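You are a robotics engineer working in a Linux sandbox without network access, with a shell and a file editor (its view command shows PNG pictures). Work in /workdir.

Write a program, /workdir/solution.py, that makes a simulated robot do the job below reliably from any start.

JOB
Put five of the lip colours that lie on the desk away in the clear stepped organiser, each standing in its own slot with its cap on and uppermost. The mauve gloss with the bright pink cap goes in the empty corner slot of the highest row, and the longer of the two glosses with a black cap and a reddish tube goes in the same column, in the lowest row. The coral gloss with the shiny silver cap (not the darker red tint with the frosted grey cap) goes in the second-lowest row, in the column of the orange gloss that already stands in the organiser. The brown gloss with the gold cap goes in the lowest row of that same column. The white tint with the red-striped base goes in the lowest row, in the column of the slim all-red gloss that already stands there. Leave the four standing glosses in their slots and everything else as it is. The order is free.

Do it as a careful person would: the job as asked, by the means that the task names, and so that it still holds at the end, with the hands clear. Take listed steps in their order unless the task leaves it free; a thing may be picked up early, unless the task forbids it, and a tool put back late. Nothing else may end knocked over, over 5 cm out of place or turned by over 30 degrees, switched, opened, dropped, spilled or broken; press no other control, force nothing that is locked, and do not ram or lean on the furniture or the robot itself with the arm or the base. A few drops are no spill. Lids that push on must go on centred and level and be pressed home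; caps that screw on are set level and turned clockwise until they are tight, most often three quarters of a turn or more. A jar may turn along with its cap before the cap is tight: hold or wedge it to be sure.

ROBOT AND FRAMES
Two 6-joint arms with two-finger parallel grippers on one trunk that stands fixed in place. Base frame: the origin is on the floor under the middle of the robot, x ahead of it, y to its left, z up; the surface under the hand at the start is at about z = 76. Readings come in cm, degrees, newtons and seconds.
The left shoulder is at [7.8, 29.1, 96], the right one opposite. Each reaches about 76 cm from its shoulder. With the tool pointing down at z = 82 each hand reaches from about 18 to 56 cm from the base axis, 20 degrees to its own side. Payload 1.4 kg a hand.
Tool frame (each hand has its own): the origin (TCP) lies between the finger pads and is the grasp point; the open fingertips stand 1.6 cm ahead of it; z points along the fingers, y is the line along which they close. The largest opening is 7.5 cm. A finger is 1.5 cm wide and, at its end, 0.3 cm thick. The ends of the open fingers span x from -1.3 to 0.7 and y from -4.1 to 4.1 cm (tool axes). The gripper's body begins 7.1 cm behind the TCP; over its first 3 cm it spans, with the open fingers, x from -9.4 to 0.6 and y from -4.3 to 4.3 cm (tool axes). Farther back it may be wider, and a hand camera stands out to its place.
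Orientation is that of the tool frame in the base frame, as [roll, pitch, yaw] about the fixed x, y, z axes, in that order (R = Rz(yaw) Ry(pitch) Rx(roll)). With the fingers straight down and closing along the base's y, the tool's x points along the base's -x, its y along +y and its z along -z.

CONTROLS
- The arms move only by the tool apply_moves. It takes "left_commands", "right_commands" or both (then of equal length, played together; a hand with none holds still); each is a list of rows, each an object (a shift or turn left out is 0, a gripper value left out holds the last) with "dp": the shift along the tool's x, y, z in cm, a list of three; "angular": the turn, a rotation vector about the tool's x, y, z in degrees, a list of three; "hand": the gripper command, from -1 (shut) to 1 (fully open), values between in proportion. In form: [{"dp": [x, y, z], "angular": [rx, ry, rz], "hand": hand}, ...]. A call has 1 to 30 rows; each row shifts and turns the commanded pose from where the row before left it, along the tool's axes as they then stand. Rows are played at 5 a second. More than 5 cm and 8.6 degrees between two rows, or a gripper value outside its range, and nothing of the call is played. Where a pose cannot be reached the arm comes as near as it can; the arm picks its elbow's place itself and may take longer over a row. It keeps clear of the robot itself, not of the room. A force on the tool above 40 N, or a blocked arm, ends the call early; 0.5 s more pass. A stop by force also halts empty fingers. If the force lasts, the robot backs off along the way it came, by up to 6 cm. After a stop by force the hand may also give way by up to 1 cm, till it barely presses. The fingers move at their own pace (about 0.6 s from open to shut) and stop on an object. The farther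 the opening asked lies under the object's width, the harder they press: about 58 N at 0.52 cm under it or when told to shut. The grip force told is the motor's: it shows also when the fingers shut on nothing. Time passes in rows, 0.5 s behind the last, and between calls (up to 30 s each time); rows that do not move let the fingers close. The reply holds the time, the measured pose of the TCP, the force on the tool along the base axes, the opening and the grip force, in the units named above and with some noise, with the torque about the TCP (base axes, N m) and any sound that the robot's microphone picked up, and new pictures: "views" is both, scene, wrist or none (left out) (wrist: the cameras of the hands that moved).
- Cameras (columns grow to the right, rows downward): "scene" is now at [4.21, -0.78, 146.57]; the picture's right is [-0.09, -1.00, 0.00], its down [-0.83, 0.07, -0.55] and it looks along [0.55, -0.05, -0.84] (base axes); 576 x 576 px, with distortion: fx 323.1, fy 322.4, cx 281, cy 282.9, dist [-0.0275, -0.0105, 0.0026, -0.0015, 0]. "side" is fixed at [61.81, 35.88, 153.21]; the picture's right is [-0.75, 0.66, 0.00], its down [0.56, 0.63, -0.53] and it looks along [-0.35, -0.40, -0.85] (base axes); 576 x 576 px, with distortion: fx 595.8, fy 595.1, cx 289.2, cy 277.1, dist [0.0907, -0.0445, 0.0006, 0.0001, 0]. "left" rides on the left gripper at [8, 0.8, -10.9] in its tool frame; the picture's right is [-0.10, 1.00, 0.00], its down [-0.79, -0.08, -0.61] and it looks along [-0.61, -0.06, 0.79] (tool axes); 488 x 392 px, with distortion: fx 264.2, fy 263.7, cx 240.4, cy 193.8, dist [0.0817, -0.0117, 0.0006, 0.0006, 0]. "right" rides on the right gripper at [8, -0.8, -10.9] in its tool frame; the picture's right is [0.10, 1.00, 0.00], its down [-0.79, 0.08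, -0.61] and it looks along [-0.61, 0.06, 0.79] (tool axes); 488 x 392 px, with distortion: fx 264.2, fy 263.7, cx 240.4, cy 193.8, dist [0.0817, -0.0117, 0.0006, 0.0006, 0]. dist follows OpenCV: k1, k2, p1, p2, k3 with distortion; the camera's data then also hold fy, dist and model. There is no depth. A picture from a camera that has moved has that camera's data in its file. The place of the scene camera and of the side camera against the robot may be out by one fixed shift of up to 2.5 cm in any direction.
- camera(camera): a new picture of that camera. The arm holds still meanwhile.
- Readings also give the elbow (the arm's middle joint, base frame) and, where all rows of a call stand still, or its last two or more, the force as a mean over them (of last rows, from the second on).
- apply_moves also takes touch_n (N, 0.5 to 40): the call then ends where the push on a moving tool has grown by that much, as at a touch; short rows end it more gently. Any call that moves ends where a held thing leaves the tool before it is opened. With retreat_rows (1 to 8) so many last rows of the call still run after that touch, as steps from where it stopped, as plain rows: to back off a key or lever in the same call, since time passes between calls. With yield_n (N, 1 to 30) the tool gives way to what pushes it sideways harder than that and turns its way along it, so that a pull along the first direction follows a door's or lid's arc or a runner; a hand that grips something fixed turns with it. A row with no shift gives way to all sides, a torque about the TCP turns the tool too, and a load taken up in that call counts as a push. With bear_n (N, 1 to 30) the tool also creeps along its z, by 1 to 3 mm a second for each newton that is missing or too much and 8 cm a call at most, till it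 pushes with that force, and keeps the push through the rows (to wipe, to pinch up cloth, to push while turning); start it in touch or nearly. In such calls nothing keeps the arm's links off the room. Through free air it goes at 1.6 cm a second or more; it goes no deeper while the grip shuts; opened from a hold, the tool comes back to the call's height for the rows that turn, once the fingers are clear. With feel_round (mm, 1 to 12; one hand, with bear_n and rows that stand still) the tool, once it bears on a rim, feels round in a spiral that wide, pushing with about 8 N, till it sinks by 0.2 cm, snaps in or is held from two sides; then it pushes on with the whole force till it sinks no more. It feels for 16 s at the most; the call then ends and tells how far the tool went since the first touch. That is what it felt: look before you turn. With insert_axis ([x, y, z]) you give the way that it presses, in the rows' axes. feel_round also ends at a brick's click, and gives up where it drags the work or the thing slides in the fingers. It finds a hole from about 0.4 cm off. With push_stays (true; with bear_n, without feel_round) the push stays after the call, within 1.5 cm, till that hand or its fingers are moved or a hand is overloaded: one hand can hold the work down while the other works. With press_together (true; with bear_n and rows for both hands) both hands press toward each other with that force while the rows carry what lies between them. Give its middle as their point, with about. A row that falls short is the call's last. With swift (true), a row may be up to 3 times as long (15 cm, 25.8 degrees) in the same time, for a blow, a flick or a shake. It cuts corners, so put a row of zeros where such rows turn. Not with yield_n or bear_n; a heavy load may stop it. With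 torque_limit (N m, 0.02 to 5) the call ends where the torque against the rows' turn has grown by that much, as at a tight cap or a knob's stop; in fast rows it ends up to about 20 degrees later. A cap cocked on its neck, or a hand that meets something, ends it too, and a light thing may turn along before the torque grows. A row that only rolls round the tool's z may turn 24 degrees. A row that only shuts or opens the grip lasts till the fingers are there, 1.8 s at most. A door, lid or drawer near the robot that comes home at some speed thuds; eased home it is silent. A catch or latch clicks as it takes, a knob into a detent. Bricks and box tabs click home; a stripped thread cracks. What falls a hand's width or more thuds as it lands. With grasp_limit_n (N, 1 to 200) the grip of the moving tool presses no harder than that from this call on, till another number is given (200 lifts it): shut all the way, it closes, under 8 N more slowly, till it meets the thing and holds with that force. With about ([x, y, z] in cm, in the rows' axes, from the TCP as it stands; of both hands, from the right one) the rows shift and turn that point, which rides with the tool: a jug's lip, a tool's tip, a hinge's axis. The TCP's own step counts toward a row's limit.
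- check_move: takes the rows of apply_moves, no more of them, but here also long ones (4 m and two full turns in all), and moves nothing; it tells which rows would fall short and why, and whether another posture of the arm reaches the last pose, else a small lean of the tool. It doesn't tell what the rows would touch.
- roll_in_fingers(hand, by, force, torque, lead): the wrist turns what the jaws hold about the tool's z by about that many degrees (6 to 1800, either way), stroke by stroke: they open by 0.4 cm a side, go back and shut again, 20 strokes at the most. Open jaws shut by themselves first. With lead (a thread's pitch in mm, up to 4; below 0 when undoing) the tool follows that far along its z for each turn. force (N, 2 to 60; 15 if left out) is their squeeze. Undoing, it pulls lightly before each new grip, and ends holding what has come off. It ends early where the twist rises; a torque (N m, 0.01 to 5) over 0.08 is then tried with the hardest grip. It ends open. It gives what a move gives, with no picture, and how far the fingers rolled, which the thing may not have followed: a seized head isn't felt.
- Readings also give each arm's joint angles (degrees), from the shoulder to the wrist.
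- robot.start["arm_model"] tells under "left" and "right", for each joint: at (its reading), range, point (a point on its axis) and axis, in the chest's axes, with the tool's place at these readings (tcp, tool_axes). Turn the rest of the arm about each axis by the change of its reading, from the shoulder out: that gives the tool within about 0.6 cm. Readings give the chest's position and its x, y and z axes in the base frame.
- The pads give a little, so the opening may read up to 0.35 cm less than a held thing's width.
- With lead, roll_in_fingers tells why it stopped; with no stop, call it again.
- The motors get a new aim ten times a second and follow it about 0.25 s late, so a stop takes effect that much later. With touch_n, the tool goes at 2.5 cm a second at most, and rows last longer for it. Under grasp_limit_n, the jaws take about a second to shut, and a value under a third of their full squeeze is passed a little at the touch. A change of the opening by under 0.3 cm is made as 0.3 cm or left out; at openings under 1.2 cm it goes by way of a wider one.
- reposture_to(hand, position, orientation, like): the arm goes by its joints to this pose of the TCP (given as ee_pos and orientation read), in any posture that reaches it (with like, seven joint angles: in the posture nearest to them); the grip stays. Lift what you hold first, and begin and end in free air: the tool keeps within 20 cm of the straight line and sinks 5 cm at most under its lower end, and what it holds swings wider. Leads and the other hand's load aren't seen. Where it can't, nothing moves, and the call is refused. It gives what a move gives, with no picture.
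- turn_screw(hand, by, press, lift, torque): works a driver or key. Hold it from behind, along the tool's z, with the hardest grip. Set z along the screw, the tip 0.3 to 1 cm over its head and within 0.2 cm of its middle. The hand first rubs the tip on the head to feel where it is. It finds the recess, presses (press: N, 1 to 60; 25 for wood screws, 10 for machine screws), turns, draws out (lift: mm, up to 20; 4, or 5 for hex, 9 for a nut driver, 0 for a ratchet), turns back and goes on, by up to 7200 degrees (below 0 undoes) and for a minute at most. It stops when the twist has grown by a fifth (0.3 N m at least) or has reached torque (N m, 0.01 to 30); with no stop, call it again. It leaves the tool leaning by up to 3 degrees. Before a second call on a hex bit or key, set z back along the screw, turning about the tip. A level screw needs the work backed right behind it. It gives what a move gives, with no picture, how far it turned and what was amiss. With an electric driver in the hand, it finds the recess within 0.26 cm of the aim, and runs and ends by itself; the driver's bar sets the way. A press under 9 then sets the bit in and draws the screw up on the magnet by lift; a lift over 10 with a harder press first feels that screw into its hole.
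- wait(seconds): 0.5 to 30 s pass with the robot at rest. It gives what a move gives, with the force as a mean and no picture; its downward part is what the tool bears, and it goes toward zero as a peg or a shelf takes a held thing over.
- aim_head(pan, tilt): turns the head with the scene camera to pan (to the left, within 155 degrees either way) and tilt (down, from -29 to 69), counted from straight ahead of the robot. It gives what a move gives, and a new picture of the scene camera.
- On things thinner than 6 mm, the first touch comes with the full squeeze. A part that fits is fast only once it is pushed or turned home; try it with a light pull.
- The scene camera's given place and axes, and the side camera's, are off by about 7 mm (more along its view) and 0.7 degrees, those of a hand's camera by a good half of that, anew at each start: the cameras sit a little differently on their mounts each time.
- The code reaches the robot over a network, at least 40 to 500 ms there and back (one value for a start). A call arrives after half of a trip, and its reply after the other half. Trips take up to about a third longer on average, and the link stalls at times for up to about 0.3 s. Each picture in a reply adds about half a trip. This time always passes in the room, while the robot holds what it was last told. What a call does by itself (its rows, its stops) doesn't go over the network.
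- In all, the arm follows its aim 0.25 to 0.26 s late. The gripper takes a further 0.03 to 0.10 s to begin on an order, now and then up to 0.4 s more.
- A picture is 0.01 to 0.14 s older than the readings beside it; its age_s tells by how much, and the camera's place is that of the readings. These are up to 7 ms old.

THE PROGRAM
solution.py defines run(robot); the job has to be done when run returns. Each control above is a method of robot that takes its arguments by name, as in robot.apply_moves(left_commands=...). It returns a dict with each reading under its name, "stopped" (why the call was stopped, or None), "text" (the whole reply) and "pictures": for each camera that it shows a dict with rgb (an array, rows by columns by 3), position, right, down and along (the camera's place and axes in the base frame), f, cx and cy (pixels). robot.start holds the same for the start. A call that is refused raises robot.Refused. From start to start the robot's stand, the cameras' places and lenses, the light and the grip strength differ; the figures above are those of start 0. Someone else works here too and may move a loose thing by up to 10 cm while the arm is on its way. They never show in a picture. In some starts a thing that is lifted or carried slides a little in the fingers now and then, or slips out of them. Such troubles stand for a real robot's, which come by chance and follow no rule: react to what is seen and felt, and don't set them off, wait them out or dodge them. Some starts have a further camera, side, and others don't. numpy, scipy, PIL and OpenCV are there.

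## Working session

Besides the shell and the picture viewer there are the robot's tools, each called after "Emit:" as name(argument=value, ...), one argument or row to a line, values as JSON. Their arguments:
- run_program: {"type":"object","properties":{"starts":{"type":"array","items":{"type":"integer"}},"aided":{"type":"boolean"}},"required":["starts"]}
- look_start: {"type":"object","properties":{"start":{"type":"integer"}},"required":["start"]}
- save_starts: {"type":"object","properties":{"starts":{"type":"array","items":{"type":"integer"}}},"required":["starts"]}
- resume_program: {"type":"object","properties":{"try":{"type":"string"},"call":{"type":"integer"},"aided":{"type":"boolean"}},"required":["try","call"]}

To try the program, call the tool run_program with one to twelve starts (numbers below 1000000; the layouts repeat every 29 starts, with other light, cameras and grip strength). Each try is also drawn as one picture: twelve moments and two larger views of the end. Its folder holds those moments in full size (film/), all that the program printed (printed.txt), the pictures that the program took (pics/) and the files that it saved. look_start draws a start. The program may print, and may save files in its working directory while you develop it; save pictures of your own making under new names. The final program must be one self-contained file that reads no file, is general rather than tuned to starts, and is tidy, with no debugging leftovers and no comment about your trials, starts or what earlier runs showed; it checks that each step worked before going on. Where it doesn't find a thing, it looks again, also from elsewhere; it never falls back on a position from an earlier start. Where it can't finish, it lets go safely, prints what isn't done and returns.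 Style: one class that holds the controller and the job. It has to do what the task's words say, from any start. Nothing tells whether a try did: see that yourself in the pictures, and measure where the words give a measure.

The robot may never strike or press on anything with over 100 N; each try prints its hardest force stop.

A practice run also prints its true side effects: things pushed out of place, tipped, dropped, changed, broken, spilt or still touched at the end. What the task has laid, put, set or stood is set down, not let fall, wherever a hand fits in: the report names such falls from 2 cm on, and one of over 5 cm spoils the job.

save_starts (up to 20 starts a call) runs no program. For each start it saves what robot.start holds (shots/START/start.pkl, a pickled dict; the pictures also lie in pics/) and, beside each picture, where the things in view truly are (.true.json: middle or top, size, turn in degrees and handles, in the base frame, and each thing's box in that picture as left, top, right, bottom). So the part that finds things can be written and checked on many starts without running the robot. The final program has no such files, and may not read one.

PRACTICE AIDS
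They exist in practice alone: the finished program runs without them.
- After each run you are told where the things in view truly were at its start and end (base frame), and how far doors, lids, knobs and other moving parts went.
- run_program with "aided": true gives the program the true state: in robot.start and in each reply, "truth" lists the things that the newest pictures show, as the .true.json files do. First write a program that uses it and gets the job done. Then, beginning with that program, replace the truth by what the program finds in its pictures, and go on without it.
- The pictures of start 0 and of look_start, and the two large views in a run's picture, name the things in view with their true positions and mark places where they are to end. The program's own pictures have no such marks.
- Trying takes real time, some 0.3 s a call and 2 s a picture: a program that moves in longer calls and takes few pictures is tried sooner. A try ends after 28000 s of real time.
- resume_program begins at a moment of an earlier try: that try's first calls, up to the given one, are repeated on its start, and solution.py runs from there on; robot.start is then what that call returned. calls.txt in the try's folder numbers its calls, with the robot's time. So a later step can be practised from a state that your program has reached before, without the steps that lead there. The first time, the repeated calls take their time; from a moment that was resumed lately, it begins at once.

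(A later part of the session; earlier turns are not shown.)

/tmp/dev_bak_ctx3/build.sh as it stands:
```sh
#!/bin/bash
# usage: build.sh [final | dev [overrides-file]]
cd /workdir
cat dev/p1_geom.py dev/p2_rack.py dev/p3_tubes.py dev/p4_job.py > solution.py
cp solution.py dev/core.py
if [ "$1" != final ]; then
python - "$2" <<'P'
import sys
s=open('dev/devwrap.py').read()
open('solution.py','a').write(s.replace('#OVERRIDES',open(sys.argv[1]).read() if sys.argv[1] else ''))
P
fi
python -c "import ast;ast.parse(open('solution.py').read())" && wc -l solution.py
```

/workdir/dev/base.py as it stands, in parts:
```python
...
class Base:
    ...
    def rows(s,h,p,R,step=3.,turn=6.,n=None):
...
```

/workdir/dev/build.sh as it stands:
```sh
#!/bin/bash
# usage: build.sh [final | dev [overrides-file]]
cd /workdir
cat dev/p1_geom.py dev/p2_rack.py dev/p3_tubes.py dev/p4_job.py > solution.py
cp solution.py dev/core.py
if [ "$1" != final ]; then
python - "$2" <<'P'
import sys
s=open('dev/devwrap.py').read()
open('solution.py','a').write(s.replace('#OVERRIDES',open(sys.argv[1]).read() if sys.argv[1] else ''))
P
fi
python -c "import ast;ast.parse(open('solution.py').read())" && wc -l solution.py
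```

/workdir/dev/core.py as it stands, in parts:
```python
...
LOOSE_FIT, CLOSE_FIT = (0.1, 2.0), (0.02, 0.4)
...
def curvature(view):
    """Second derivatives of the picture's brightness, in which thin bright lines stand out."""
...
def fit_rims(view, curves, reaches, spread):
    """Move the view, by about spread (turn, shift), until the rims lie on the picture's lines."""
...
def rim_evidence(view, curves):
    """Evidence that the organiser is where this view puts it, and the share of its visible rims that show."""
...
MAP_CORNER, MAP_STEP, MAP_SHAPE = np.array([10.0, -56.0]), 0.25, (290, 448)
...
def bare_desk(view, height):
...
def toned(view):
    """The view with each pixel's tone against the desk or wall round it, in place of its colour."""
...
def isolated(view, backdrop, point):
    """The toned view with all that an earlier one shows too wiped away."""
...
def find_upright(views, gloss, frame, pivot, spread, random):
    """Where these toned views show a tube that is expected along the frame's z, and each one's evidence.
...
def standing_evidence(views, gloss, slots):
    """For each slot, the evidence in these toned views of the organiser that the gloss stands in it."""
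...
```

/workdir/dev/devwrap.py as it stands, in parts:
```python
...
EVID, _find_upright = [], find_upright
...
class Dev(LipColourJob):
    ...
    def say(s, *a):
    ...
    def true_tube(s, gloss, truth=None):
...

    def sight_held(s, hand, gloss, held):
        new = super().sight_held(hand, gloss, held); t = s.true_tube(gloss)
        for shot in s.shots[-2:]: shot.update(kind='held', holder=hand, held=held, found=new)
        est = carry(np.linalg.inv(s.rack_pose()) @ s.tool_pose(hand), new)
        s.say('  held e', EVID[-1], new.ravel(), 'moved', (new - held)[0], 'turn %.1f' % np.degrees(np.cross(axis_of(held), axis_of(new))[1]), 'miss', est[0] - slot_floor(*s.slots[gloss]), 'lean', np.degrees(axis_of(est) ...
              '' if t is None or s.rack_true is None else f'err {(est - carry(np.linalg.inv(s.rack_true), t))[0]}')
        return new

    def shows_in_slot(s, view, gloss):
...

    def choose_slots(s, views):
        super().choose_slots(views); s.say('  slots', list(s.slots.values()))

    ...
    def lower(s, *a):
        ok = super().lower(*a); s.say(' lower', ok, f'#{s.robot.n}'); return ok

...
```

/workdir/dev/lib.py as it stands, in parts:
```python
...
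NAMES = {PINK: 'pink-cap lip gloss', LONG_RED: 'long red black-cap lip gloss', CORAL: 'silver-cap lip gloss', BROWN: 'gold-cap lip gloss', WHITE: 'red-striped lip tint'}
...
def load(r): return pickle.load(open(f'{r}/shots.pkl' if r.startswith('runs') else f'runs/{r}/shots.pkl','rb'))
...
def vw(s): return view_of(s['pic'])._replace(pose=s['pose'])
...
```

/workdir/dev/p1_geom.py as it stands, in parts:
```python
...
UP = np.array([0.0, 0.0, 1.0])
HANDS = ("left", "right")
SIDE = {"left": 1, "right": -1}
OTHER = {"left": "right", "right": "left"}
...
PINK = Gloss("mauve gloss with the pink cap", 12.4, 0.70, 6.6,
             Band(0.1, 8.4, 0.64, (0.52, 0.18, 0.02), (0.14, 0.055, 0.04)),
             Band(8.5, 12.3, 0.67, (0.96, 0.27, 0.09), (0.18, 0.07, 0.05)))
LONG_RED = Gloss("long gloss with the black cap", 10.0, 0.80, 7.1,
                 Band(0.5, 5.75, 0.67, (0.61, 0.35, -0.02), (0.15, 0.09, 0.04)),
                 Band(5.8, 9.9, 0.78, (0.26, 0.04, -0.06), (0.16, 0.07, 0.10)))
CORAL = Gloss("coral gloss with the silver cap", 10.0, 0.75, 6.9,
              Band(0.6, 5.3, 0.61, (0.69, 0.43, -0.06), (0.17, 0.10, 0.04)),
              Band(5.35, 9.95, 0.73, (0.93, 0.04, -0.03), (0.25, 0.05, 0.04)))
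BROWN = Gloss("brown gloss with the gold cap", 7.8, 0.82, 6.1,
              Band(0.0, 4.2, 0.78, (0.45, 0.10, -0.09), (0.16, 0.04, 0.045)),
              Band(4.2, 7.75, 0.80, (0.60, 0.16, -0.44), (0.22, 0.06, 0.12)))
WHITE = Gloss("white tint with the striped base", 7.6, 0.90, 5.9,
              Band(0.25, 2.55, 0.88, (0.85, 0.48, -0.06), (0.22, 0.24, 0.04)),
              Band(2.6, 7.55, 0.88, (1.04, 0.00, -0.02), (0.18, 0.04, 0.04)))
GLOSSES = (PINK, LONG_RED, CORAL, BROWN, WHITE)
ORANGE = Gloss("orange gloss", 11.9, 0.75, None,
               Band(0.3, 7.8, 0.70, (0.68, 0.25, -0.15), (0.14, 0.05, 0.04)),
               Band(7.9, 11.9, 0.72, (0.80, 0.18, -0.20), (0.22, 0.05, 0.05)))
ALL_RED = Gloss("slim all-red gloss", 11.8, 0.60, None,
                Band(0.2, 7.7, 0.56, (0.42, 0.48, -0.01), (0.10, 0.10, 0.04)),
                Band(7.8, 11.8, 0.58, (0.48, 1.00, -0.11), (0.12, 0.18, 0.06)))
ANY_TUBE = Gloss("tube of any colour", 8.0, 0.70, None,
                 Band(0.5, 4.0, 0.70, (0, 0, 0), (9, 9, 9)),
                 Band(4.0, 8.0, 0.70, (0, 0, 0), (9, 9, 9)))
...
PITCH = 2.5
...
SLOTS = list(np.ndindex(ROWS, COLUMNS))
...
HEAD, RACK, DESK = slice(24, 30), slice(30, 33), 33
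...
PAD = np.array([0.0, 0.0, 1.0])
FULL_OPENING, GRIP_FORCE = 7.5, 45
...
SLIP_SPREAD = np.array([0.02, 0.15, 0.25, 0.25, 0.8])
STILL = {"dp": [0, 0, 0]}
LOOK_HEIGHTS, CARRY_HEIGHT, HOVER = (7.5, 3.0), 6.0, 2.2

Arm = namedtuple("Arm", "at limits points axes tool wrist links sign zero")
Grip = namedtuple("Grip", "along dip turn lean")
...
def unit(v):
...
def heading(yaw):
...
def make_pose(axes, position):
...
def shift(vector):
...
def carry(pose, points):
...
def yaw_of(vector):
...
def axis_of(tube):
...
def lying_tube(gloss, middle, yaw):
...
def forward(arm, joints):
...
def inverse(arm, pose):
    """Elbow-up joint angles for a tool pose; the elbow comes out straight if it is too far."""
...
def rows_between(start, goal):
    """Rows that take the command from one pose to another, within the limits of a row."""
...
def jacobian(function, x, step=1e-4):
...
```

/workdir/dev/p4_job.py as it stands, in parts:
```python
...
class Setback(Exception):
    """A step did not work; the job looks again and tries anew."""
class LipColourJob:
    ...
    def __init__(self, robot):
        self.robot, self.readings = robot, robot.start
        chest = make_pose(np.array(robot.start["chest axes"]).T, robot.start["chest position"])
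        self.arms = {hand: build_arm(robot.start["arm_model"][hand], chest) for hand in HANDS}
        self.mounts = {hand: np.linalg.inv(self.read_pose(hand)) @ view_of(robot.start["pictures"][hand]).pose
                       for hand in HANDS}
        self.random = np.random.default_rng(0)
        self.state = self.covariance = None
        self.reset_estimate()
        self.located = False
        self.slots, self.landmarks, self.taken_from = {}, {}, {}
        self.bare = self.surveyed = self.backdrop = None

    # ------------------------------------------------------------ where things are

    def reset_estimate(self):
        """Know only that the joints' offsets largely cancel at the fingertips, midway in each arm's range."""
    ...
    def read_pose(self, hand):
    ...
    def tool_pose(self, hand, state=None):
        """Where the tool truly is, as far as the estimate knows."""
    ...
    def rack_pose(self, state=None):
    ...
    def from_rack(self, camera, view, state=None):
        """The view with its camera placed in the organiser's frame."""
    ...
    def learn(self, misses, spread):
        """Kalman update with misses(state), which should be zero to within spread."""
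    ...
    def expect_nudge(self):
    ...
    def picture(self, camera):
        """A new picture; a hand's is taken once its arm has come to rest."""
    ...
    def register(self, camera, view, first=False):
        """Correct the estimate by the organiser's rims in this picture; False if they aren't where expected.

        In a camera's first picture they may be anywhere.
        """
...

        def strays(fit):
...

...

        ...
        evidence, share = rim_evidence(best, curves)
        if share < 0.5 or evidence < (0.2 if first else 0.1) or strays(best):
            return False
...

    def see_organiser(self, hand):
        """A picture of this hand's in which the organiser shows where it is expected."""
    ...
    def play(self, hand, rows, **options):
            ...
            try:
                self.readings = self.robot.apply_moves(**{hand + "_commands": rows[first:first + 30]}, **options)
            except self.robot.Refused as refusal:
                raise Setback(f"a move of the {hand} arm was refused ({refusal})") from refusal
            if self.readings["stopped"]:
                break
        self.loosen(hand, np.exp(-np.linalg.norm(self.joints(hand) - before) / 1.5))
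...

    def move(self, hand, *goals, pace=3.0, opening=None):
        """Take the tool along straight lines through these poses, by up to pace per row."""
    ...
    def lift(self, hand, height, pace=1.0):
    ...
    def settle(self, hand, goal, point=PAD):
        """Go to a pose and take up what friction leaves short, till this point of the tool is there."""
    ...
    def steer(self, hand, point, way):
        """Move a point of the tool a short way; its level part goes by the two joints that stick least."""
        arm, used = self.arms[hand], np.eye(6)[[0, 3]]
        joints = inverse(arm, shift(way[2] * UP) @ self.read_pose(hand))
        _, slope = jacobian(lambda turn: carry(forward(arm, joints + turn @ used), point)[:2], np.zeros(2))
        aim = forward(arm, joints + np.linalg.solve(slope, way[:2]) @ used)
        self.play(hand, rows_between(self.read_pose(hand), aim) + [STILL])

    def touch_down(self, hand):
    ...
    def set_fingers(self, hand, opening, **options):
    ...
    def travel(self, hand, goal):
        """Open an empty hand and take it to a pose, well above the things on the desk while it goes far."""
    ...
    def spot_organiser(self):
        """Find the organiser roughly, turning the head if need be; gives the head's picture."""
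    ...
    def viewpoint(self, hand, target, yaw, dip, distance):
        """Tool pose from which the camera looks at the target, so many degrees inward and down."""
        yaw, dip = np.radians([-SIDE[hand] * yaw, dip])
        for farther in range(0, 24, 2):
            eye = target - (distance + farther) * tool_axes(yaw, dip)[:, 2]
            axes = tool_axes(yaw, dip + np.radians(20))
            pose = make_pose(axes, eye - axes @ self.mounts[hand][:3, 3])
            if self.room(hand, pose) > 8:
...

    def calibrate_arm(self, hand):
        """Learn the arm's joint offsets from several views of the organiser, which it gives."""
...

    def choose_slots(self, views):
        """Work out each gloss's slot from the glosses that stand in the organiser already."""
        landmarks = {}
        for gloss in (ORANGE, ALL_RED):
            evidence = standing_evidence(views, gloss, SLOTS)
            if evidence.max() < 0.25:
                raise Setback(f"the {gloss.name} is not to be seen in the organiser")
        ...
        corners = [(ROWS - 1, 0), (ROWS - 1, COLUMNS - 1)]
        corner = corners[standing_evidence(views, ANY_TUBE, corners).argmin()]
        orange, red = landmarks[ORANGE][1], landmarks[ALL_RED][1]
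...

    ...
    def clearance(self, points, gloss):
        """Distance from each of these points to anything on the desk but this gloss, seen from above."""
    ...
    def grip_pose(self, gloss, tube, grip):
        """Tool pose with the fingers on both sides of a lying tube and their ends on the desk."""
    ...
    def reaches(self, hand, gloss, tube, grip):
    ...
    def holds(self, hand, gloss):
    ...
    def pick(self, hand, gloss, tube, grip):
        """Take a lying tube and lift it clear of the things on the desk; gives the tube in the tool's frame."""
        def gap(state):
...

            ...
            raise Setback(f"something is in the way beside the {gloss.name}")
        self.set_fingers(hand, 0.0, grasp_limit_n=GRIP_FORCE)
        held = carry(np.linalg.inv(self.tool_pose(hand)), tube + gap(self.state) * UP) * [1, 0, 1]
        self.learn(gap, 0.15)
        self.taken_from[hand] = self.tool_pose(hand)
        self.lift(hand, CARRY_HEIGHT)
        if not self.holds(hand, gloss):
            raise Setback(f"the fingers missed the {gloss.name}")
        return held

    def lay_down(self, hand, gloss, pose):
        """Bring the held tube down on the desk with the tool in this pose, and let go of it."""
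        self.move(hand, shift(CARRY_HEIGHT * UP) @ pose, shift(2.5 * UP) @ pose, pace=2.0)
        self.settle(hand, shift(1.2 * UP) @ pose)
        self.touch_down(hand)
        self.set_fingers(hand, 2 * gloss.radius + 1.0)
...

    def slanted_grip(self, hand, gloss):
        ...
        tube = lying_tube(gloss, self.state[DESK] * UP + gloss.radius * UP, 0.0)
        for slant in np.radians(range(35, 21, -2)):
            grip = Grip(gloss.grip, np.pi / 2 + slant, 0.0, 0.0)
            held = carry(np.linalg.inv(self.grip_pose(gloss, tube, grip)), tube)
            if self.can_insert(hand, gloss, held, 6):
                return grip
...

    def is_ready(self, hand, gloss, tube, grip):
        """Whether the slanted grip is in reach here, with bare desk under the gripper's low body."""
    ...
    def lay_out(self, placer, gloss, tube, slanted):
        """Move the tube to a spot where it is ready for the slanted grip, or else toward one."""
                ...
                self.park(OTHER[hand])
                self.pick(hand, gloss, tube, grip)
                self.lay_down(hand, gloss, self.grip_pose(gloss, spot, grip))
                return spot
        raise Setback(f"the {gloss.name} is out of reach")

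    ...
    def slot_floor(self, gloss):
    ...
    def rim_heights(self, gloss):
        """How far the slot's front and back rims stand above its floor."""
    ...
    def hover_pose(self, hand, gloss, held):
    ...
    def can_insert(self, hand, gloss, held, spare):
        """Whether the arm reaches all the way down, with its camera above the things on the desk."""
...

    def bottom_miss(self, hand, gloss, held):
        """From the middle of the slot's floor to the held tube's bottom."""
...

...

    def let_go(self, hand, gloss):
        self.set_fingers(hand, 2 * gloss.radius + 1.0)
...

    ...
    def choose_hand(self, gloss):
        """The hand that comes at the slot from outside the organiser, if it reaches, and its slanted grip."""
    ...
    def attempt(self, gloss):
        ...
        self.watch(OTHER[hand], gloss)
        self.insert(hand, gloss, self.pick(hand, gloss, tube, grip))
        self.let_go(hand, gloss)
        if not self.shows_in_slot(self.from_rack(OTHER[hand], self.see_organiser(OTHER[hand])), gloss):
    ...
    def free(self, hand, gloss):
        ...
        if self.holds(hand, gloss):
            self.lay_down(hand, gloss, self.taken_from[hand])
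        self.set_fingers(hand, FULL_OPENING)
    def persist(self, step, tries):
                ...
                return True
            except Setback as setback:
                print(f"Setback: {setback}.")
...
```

```bash
cd /workdir; cat > dev/w2.py <<'E'
exec(open('dev/lib.py').read())
for r in sorted(glob.glob('runs/012*')+glob.glob('runs/013*')):
    D=load(r); S=D['shots']; cal=[s for s in S[3:9]]
    G={h:[toned(vw(s)._replace(pose=np.linalg.inv(s['rack'])@s['pose'])) for s in cal if s['cam']==h] for h in HANDS}
    o=''
    for g in (ORANGE,ALL_RED):
        E=np.array([standing_evidence(G[h],g,SLOTS) for h in HANDS]); m=E.min(0); k=np.argsort(-m)
        o+=f' {SLOTS[k[0]]} {E[:,k[0]]} next {m[k[1]]:.2f} |'
    o+=str(np.array([standing_evidence(G[h],ANY_TUBE,[(3,0),(3,5)]) for h in HANDS]).ravel())
    # first view: margin against neighbours
    mg=[]
    for s in (cal[0],cal[3]):
        v=vw(s); v=v._replace(pose=np.linalg.inv(s['rack'])@v.pose); c=curvature(v)
        e=rim_evidence(fit_rims(v,c,(3,2,2),LOOSE_FIT),c)[0]
        n=max(rim_evidence(fit_rims(v._replace(pose=shift((PITCH*i,PITCH*j,i))@v.pose),c,(3,2,2),LOOSE_FIT),c)[0] for i in (-1,0,1) for j in (-1,0,1) if i or j)
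        mg+= [e,n]
    print(r[5:],o,np.array(mg))
    # landmark evidence in observer views
    L=[]
    for s in S[9:]:
        if s.get('registered') is not None and s['cam']!='scene':
            v=vw(s); v=v._replace(pose=np.linalg.inv(s['rack'])@v.pose); t=toned(v); c=curvature(v)
            L.append((s['tag'][:4],s['cam'][0],s.get('holder','')[:1],int(s['registered']),*rim_evidence(v,c),standing_evidence([t],ORANGE,[(3,5)])[0],standing_evidence([t],ALL_RED,[(3,3)])[0]))
    if r.endswith('start3') or r.endswith('start8'):
        print(' ; '.join('%s %s%s %d %.2f %.2f o%.2f r%.2f'%l for l in L))
E
python dev/w2.py
```

```text
012_start0  (3, 5) [0.56 0.36] next 0.16 | (3, 3) [0.64 0.65] next 0.17 |[0.22 0.56 0.15 0.57] [0.55 0.35 0.58 0.37]
012_start3  (3, 5) [0.54 0.42] next 0.17 | (3, 3) [0.63 0.66] next 0.16 |[0.2  0.56 0.15 0.58] [0.49 0.42 0.58 0.37]
pink r 1 0.57 0.92 o0.42 r0.62 ; pink l 0 -0.09 -0.50 o0.52 r0.57 ; pink rl 1 0.58 0.92 o0.39 r0.61 ; pink ll 0 0.00 0.09 o0.47 r0.49 ; pink rl 1 0.58 0.94 o0.40 r0.62 ; pink ll 0 -0.03 0.01 o0.49 r0.60 ; pink rl 1 0.55 0.89 o0.40 r0.63 ; pink ll 0 0.04 0.50 o0.44 r0.59 ; pink r 1 0.55 0.89 o0.42 r0.61 ; long r 1 0.58 0.92 o0.54 r0.63 ; long l 1 0.42 0.75 o0.50 r0.59 ; long rl 1 0.58 0.90 o0.55 r0.63 ; long ll 1 0.36 0.79 o0.48 r0.64 ; long rl 1 0.57 0.88 o0.54 r0.63 ; long ll 1 0.40 0.76 o0.47 r0.51 ; long r 1 0.56 0.87 o0.54 r0.62 ; silv l 1 0.43 0.86 o0.54 r0.44 ; silv r 1 0.47 0.86 o0.46 r0.57 ; silv lr 1 0.45 0.88 o0.52 r0.43 ; silv rr 1 0.40 0.86 o0.48 r0.58 ; silv lr 1 0.43 0.85 o0.50 r0.43 ; silv rr 1 0.48 0.84 o0.38 r0.43 ; silv l 1 0.40 0.81 o0.51 r0.43 ; gold l 1 0.41 0.80 o0.52 r0.41 ; gold r 1 0.45 0.83 o0.48 r0.03 ; gold lr 1 0.41 0.78 o0.49 r0.43 ; gold rr 1 0.45 0.79 o0.46 r0.18 ; gold lr 1 0.37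 0.78 o0.50 r0.43 ; gold rr 1 0.40 0.76 o0.35 r0.10 ; gold l 1 0.41 0.82 o0.50 r0.43 ; red- l 1 0.35 0.72 o0.47 r0.59 ; red- r 1 0.32 0.66 o0.60 r0.58 ; red- lr 1 0.30 0.68 o0.33 r0.58 ; red- rr 1 0.31 0.73 o0.53 r0.61 ; red- lr 1 0.25 0.64 o0.41 r0.56 ; red- rr 1 0.20 0.53 o0.51 r0.42 ; red- l 1 0.30 0.67 o0.46 r0.58
013_start12  (3, 5) [0.56 0.5 ] next 0.18 | (3, 3) [0.67 0.63] next 0.16 |[0.21 0.57 0.18 0.58] [0.55 0.41 0.59 0.38]
013_start13  (3, 5) [0.56 0.39] next 0.15 | (3, 3) [0.66 0.66] next 0.17 |[0.18 0.57 0.2  0.57] [0.54 0.39 0.6  0.37]
013_start5  (3, 5) [0.57 0.36] next 0.15 | (3, 3) [0.65 0.65] next 0.18 |[0.23 0.57 0.22 0.59] [0.57 0.39 0.62 0.38]
013_start6  (3, 5) [0.56 0.32] next 0.13 | (3, 3) [0.65 0.65] next 0.17 |[0.19 0.56 0.19 0.57] [0.58 0.41 0.61 0.4 ]
013_start8  (3, 5) [0.55 0.42] next 0.17 | (3, 3) [0.63 0.64] next 0.17 |[0.19 0.56 0.15 0.58] [0.53 0.38 0.58 0.35]
pink r 1 0.53 0.94 o0.40 r0.61 ; pink l 0 0.05 0.63 o0.53 r0.61 ; pink rl 1 0.54 0.93 o0.39 r0.60 ; pink ll 0 -0.01 -0.00 o0.52 r0.53 ; pink rl 1 0.53 0.94 o0.40 r0.61 ; pink ll 0 -0.05 -0.33 o0.52 r0.59 ; pink rl 1 0.51 0.91 o0.40 r0.60 ; pink ll 0 -0.02 0.23 o0.48 r0.61 ; pink r 1 0.53 0.92 o0.40 r0.61 ; long r 1 0.59 0.94 o0.53 r0.61 ; long l 1 0.41 0.74 o0.50 r0.60 ; long rl 1 0.58 0.93 o0.54 r0.62 ; long ll 1 0.36 0.75 o0.50 r0.62 ; long rl 1 0.56 0.92 o0.56 r0.62 ; long ll 1 0.39 0.72 o0.47 r0.47 ; long r 1 0.57 0.93 o0.54 r0.61 ; silv l 1 0.40 0.81 o0.54 r0.25 ; silv r 1 0.46 0.82 o0.45 r0.55 ; silv lr 1 0.41 0.82 o0.49 r0.26 ; silv rr 1 0.34 0.82 o0.55 r0.58 ; silv lr 1 0.43 0.82 o0.48 r0.26 ; silv rr 1 0.45 0.81 o0.43 r0.42 ; silv l 1 0.41 0.80 o0.53 r0.25 ; gold l 1 0.36 0.74 o0.54 r0.43 ; gold r 1 0.45 0.84 o0.47 r0.00 ; gold lr 1 0.34 0.72 o0.51 r0.45 ; gold rr 1 0.39 0.75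 o0.52 r0.04 ; gold lr 1 0.30 0.70 o0.50 r0.45 ; gold rr 1 0.37 0.69 o0.34 r0.13 ; gold l 1 0.36 0.75 o0.52 r0.46 ; red- l 1 0.37 0.77 o0.51 r0.61 ; red- r 1 0.30 0.65 o0.61 r0.59 ; red- lr 1 0.33 0.70 o0.10 r0.59 ; red- rr 1 0.29 0.71 o0.48 r0.63 ; red- lr 1 0.23 0.61 o0.33 r0.58 ; red- rr 1 0.22 0.55 o0.50 r0.47 ; red- l 1 0.30 0.67 o0.49 r0.60
013_start9  (3, 5) [0.56 0.34] next 0.15 | (3, 3) [0.66 0.66] next 0.18 |[0.23 0.57 0.16 0.54] [0.57 0.4  0.58 0.39]
```

```bash
cd /workdir; cp dev/p4_job.py /tmp/p4_run013.py; python - <<'E'
p='dev/p4_job.py'; s=open(p).read()
def rep(a,b,n=1):
    global s
    assert s.count(a)==n,(a,s.count(a)); s=s.replace(a,b)
rep('''        self.located = False
        self.slots, self.landmarks, self.taken_from = {}, {}, {}
        self.bare = self.surveyed = self.backdrop = None
''','''        self.located, self.searches = False, 0
        self.slots, self.landmarks = {}, {}
        self.bare = self.surveyed = self.backdrop = None
        self.held = self.taken_from = None
''')
rep("if share < 0.5 or","if share < 0.45 or")
rep('''            try:
                self.readings = self.robot.apply_moves(**{hand + "_commands": rows[first:first + 30]}, **options)
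            except self.robot.Refused as refusal:
                raise Setback(f"a move of the {hand} arm was refused ({refusal})") from refusal
''','''            self.readings = self.robot.apply_moves(**{hand + "_commands": rows[first:first + 30]}, **options)
''')
rep("            except Setback as setback:","            except (Setback, self.robot.Refused) as setback:")
rep('''        arm, used = self.arms[hand], np.eye(6)[[0, 3]]
        joints = inverse(arm, shift(way[2] * UP) @ self.read_pose(hand))
        _, slope = jacobian(lambda turn: carry(forward(arm, joints + turn @ used), point)[:2], np.zeros(2))
        aim = forward(arm, joints + np.linalg.solve(slope, way[:2]) @ used)
        self.play(hand, rows_between(self.read_pose(hand), aim) + [STILL])
''','''        arm, used, pose = self.arms[hand], np.eye(6)[[0, 3]], self.read_pose(hand)
        _, slope = jacobian(lambda turn: carry(forward(arm, self.joints(hand) + turn @ used), point), np.zeros(2))
        turn = np.linalg.solve(slope[:2], way[:2])
        joints = inverse(arm, shift(min(0.0, way[2] - slope[2] @ turn) * UP) @ pose)
        self.play(hand, rows_between(pose, forward(arm, joints + turn @ used)) + [STILL])
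''')
rep('''"""Move a point of the tool a short way; its level part goes by the two joints that stick least."""''',
    '''"""Move a point of the tool a short way down; the level part goes by the two joints that stick least."""''')
rep('''        """Tool pose from which the camera looks at the target, so many degrees inward and down."""
        yaw, dip = np.radians([-SIDE[hand] * yaw, dip])
''','''        """Tool pose from which the camera looks at the target, so many degrees inward and down.

        With each new search for the organiser it looks from a somewhat different place.
        """
        yaw, dip = np.radians(VIEW_CHANGES[(self.searches - 1) % len(VIEW_CHANGES)] + [yaw, dip]) * [-SIDE[hand], 1]
''')
rep('''    def choose_slots(self, views):
        """Work out each gloss's slot from the glosses that stand in the organiser already."""
        landmarks = {}
        for gloss in (ORANGE, ALL_RED):
            evidence = standing_evidence(views, gloss, SLOTS)
            if evidence.max() < 0.25:''','''    def choose_slots(self, left_views, right_views):
        """Work out each gloss's slot from the glosses that both hands see standing in the organiser."""
        landmarks = {}
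        for gloss in (ORANGE, ALL_RED):
            evidence = np.minimum(*(standing_evidence(views, gloss, SLOTS) for views in (left_views, right_views)))
            if evidence.max() < 0.24:''')
rep("standing_evidence(views, ANY_TUBE, corners)","standing_evidence(left_views + right_views, ANY_TUBE, corners)")
rep('''        self.reset_estimate()
        head_view = self.spot_organiser()
        views = [view for hand in HANDS for view in self.calibrate_arm(hand)]
        if not self.slots:
            self.choose_slots(views)
''','''        self.reset_estimate()
        self.searches += 1
        head_view = self.spot_organiser()
        views = [self.calibrate_arm(hand) for hand in HANDS]
        if not self.slots:
            self.choose_slots(*views)
''')
rep('''"""Take a lying tube and lift it clear of the things on the desk; gives the tube in the tool's frame."""''',
    '''"""Take a lying tube, note where it is in the tool's frame, and lift it clear of the things on the desk."""''')
rep('''        held = carry(np.linalg.inv(self.tool_pose(hand)), tube + gap(self.state) * UP) * [1, 0, 1]
        self.learn(gap, 0.15)
        self.taken_from[hand] = self.tool_pose(hand)
''','''        self.held = carry(np.linalg.inv(self.tool_pose(hand)), tube + gap(self.state) * UP) * [1, 0, 1]
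        self.learn(gap, 0.15)
        self.taken_from = self.tool_pose(hand)
''')
rep('''            raise Setback(f"the fingers missed the {gloss.name}")
        return held
''','''            raise Setback(f"the fingers missed the {gloss.name}")
''')
rep('''        self.move(hand, shift(CARRY_HEIGHT * UP) @ pose, shift(2.5 * UP) @ pose, pace=2.0)
        self.settle(hand, shift(1.2 * UP) @ pose)
''','''        droop = max(0.0, self.state[DESK] + gloss.radius - carry(pose, self.held)[:, 2].min())
        self.move(hand, shift(CARRY_HEIGHT * UP) @ pose, shift((droop + 2.5) * UP) @ pose, pace=2.0)
        self.settle(hand, shift((droop + 1.2) * UP) @ pose)
''')
rep('''        for slant in np.radians(range(35, 21, -2)):''','''        for spare, slant in itertools.product((18, 12, 5), np.radians(range(35, 20, -2))):''')
rep("            if self.can_insert(hand, gloss, held, 6):","            if self.can_insert(hand, gloss, held, spare):")
a=s.index("    def bottom_miss("); b=s.index("    def let_go(")
s=s[:a]+'''    def bottom_miss(self, hand, gloss):
        """From the middle of the slot's floor to the held tube's bottom."""
        return carry(self.tool_pose(hand), self.held[0]) - self.slot_floor(gloss)

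    def watch(self, hand, gloss):
        """Bring this hand's camera to where it sees the slot from the side, and keep its picture."""
        self.travel(hand, self.viewpoint(hand, self.slot_floor(gloss) + 3.0 * UP, 48, 30, 29))
        self.backdrop = self.from_rack(hand, self.see_organiser(hand))

    def shows_in_slot(self, view, gloss):
        return standing_evidence([toned(view)], gloss, [self.slots[gloss]])[0] > 0.3

    def sight_held(self, hand, gloss):
        """Measure where the held tube is in the tool's frame, with its own hand's camera and the watching one."""
        bottom, axis = self.held[0], axis_of(self.held)
        pivot, across = (PAD - bottom) @ axis, unit(np.cross([0, 1, 0], axis))
        expected = make_pose(np.c_[across, np.cross(axis, across), axis], bottom + pivot * axis)
        for _ in range(2):
            side, own = self.see_organiser(OTHER[hand]), self.picture(hand)
            if not self.holds(hand, gloss):
                raise Setback(f"the {gloss.name} has slipped out of the fingers")
            self.register(hand, own)
            tool = np.linalg.inv(self.rack_pose()) @ self.tool_pose(hand)
            views = [toned(self.from_rack(hand, own)),
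                     isolated(self.from_rack(OTHER[hand], side), self.backdrop, carry(tool, bottom))]
            tube, evidence = find_upright(views, gloss, tool @ expected, pivot, SLIP_SPREAD, self.random)
            if evidence.min() > 0.18:
                self.held = carry(np.linalg.inv(tool), tube)
                return
        raise Setback(f"the {gloss.name} is not to be seen between the fingers")

    def line_up(self, hand, gloss):
        """Hold the tube upright over its slot, as both hands see it."""
        for _ in range(4):
            self.sight_held(hand, gloss)
            if not self.can_insert(hand, gloss, self.held, 0):
                raise Setback(f"the {gloss.name} has slid too far in the fingers")
            hover = self.hover_pose(hand, gloss, self.held)
            if np.abs(carry(hover, self.held) - carry(self.tool_pose(hand), self.held))[:, :2].max() < 0.7:
                return
            self.settle(hand, hover, self.held[0])
        raise Setback(f"the {gloss.name} would not line up with its slot")

    def lower(self, hand, gloss, height, patience):
        """Steer the tube's bottom down to this height over the floor, unless it lags by more than patience."""
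        lag = 0.0
        while (miss := self.bottom_miss(hand, gloss))[2] > height + 0.1 and lag < min(patience, miss[2] + 0.3):
            step = min(0.4, miss[2] - height + 0.05)
            self.steer(hand, self.held[0], np.r_[-0.6 * miss[:2], -step])
            lag = max(0.0, lag + step - (miss - self.bottom_miss(hand, gloss))[2] - 0.03)

    def enter(self, hand, gloss):
        """Lower the tube to the slot's rim and then past it; whether it is seen to be inside."""
        front, back = self.rim_heights(gloss)
        for height, patience, slack in ((back + 0.6, 2.5, 0.45), (front - 1.1, 1.5, 0.7)):
            self.lower(hand, gloss, height, patience)
            self.sight_held(hand, gloss)
            if np.linalg.norm(self.bottom_miss(hand, gloss)[:2]) > slack:
                return False
        return self.bottom_miss(hand, gloss)[2] < front - 0.5

    def insert(self, hand, gloss):
        """Carry the held tube to its slot and lower it to the slot's floor."""
        hover = self.hover_pose(hand, gloss, self.held)
        self.move(hand, shift(1.5 * UP - 6.0 * heading(yaw_of(hover[:3, 2]))) @ hover, pace=2.0)
        self.register(hand, self.picture(hand))
        self.move(hand, self.hover_pose(hand, gloss, self.held), pace=1.5)
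        for _ in range(4):
            self.line_up(hand, gloss)
            if self.enter(hand, gloss):
                self.lower(hand, gloss, 0.1, 1.5)
                return
            self.expect_nudge()
            self.lift(hand, self.rim_heights(gloss)[1] + HOVER + 1.0 - self.bottom_miss(hand, gloss)[2])
        raise Setback(f"the {gloss.name} would not go into its slot")

'''+s[b:]
rep('''        self.insert(hand, gloss, self.pick(hand, gloss, tube, grip))
''','''        self.pick(hand, gloss, tube, grip)
        self.insert(hand, gloss)
''')
rep("self.taken_from[hand])","self.taken_from)")
open(p,'w').write(s)
p='dev/p1_geom.py'; s=open(p).read()
rep("LOOK_HEIGHTS, CARRY_HEIGHT, HOVER = (7.5, 3.0), 6.0, 2.2\n","LOOK_HEIGHTS, CARRY_HEIGHT, HOVER = (7.5, 3.0), 6.0, 2.2\nVIEW_CHANGES = np.array([[0, 0], [4, 6], [-4, 4]])\n")
open(p,'w').write(s)
p='dev/devwrap.py'; s=open(p).read()
rep('''    def sight_held(s, hand, gloss, held):
        new = super().sight_held(hand, gloss, held); t = s.true_tube(gloss)''','''    def sight_held(s, hand, gloss):
        held = s.held
        try: super().sight_held(hand, gloss)
        except Setback:
            s.say('  held FAILED', EVID[-2:]); raise
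        new = s.held; t = s.true_tube(gloss)''')
rep("        return new\n","")
rep('''    def choose_slots(s, views):
        super().choose_slots(views)''','''    def choose_slots(s, *views):
        super().choose_slots(*views)''')
rep('''        ok = super().lower(*a); s.say(' lower', ok, f'#{s.robot.n}'); return ok''','''        super().lower(*a); s.say(' lower', s.bottom_miss(*a[:2])[2] < a[2] + 0.1, f'#{s.robot.n}')''')
open(p,'w').write(s)
E
dev/build.sh dev; awk 'length>120' dev/core.py; grep -n "taken_from" dev/p4_job.py
```

```text
1372 solution.py
24:        self.held = self.taken_from = None
384:        self.taken_from = self.tool_pose(hand)
601:            self.lay_down(hand, gloss, self.taken_from)
```

```bash
cd /workdir; python - <<'E'
p='dev/p4_job.py'; s=open(p).read()
a='''        self.set_fingers(hand, 0.0, grasp_limit_n=GRIP_FORCE)
        self.held = carry(np.linalg.inv(self.tool_pose(hand)), tube + gap(self.state) * UP) * [1, 0, 1]
        self.learn(gap, 0.15)
        self.taken_from = self.tool_pose(hand)
'''
b='''        self.held = carry(np.linalg.inv(self.tool_pose(hand)), tube + gap(self.state) * UP) * [1, 0, 1]
        self.learn(gap, 0.15)
        self.taken_from = self.tool_pose(hand)
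        self.set_fingers(hand, 0.0, grasp_limit_n=GRIP_FORCE)
'''
assert a in s; open(p,'w').write(s.replace(a,b))
E
cat > dev/w3.py <<'E'
# offline planning test with randomly moved tubes
exec(open('dev/lib.py').read())
rng=np.random.default_rng(1)
for r,(dx,dy) in (('013_start5',(0,0)),('013_start6',(5,-5)),('013_start12',(5,5)),('013_start8',(10,0))):
    D=load(r); S=D['shots']; st=pickle.load(open(f"shots/{r.split('start')[1]}/start.pkl",'rb'))
    class R: start=st
    class J(LipColourJob):
        def park(s,*h): pass
        def pick(s,h,g,t,gr): s.n.append((h[0],round(np.degrees(gr.dip)),round(np.degrees(gr.lean))))
        def lay_down(s,*a): pass
    j=J(R); j.mounts=D['mounts']; j.slots={PINK:(3,0),LONG_RED:(0,0),CORAL:(1,5),BROWN:(0,5),WHITE:(0,3)}
    for g in GLOSSES:
        s=[s for s in S if s.get('kind')=='survey' and s['tag']==NAMES[g]][0]
        j.state=s['state'].copy(); j.bare=bare_desk(vw(s),j.state[DESK]); t0=s['found']
        j.surveyed=t0; ends=np.round((t0[:,:2]-MAP_CORNER)/MAP_STEP).astype(int)[:,::-1].tolist(); j.bare=cv2.line(j.bare.copy(),*ends,1,int(2*2.2/MAP_STEP))
        hand,grip=j.choose_hand(g); res=[]; bad=[]; T=time.time(); worst=0
        while len(res)<16:
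            a=rng.uniform(0,6.28); tube=lying_tube(g,t0.mean(0)+rng.uniform(4,10)*heading(a),rng.uniform(-3.14,3.14))
            j.surveyed=t0
            if j.clearance(np.linspace(*tube,7),g).min()<g.radius+0.2: continue
            j.surveyed=tube; j.n=[]; t1=time.time(); t=tube
            try:
                for _ in range(3):
                    if not j.is_ready(hand,g,t,grip): t=j.lay_out(hand,g,t,grip)
                ok=j.is_ready(hand,g,t,grip)
            except Setback as e: ok=False
            res.append(len(j.n) if ok else -1); worst=max(worst,time.time()-t1)
            if not ok or len(j.n)>2: bad.append((tube.mean(0)[:2].round(),round(np.degrees(yaw_of(axis_of(tube)))),j.n))
        print(r,g.name[:5],hand[0],res,'%.1fs'%worst,bad)
E
dev/build.sh dev; python dev/w3.py
```

```text
1372 solution.py
013_start5 mauve l [1, 1, 1, 1, 1, 0, 1, 1, 1, 0, 1, 1, 0, 0, 1, 0] 0.4s []
013_start5 long  l [0, 1, 1, 1, 1, 1, 1, 0, 1, 0, 1, 0, 1, 1, 0, 1] 0.4s []
013_start5 coral r [1, 1, 1, 1, 1, 1, 1, 1, 1, 1, 1, 1, 1, 1, 1, 1] 0.4s []
013_start5 brown r [1, 1, 1, 1, 0, 1, 1, 1, 1, 1, 1, 1, 1, 0, 1, 1] 0.4s []
013_start5 white r [1, 0, 1, 0, 1, 1, 1, 1, 1, 1, 1, 1, 1, 1, 1, 1] 0.4s []
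013_start6 mauve l [1, 0, 1, 1, 1, 1, 1, 1, 1, 1, 1, 1, 1, 1, 1, 1] 0.4s []
013_start6 long  l [1, 1, 1, 1, 0, 1, 1, 1, 1, 1, 1, 1, 1, 1, 1, 1] 0.4s []
013_start6 coral r [1, 1, 1, 1, 1, 1, 1, 1, 1, 1, 1, 1, 1, 1, 1, 1] 0.4s []
013_start6 brown r [1, 0, 1, 0, 0, 1, 1, 1, 1, 1, 1, 1, 0, 1, 1, 1] 0.4s []
013_start6 white r [1, 1, 1, 1, 1, 1, 0, 1, 1, 1, 1, 1, 1, 1, 1, 1] 0.4s []
013_start12 mauve l [0, 1, 0, 1, 0, 1, 0, 1, 0, 1, 1, 1, 1, 1, 0, 1] 0.4s []
013_start12 long  l [0, 1, 0, 0, 1, 0, 0, 0, 1, 1, 1, 1, 1, 1, 1, 0] 0.5s []
013_start12 coral r [1, 1, 1, 1, 1, 1, 1, 1, 1, 1, 1, 1, 1, 1, 1, 1] 0.4s []
013_start12 brown r [1, 1, 1, 1, 0, 1, 0, 1, 1, 0, 1, 0, 0, 1, 1, 1] 0.5s []
013_start12 white l [1, 1, 1, 1, 0, 0, 1, 1, 1, 1, 1, 1, 1, 1, 1, 1] 0.4s []
013_start8 mauve l [1, 1, 1, 1, 1, 1, 1, 0, 1, 0, 1, 1, 1, 0, 1, 0] 0.4s []
013_start8 long  l [1, 1, 1, 1, 0, 1, 0, 1, 0, 1, 1, 1, 0, 1, 1, 1] 0.4s []
013_start8 coral r [1, 1, 0, 1, 1, 1, 1, 1, 1, 1, 1, 1, 1, 1, 1, 1] 0.4s []
013_start8 brown r [0, 0, 0, 1, 1, 1, 1, 1, 1, 1, 1, 0, 0, 1, 1, 1] 0.3s []
013_start8 white r [1, 1, 0, 0, 1, 1, 1, 0, 1, 0, 1, 0, 1, 1, 2, 0] 0.9s []
```

```bash
cd /workdir; cat > dev/ov_scramble.py <<'E'
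    scrambled = ()

    def find(s, gloss):
        tube = super().find(gloss)
        if gloss in s.scrambled:
            return tube
        s.scrambled += (gloss,)
        rng = np.random.default_rng(int(abs(tube.sum()) * 1e5))
        s.surveyed = tube
        for _ in range(3000):
            spot = lying_tube(gloss, tube.mean(0) + rng.uniform(3, 10) * heading(rng.uniform(0, 6.28)), rng.uniform(-3.14, 3.14))
            if s.clearance(np.linspace(*spot, 7), gloss).min() < gloss.radius + 0.4 or s.clearance(spot.mean(0)[None], gloss)[0] < 2.2:
                continue
            ways = [(h, g) for h in HANDS for g in (Grip(gloss.length / 2, np.radians(d), t, 0) for d in (90, 80) for t in (0, np.pi))
                    if s.reaches(h, gloss, tube, g) and s.reaches(h, gloss, spot, g)]
            if ways:
                h, g = ways[0]
                s.say('SCRAMBLE to', spot.mean(0), np.degrees(yaw_of(axis_of(spot))))
                s.pick(h, gloss, tube, g); s.lay_down(h, gloss, s.grip_pose(gloss, spot, g)); s.park(h)
                s.say('SCRAMBLED')
                break
        return tube
E
dev/build.sh dev dev/ov_scramble.py
```

```text
1394 solution.py
```

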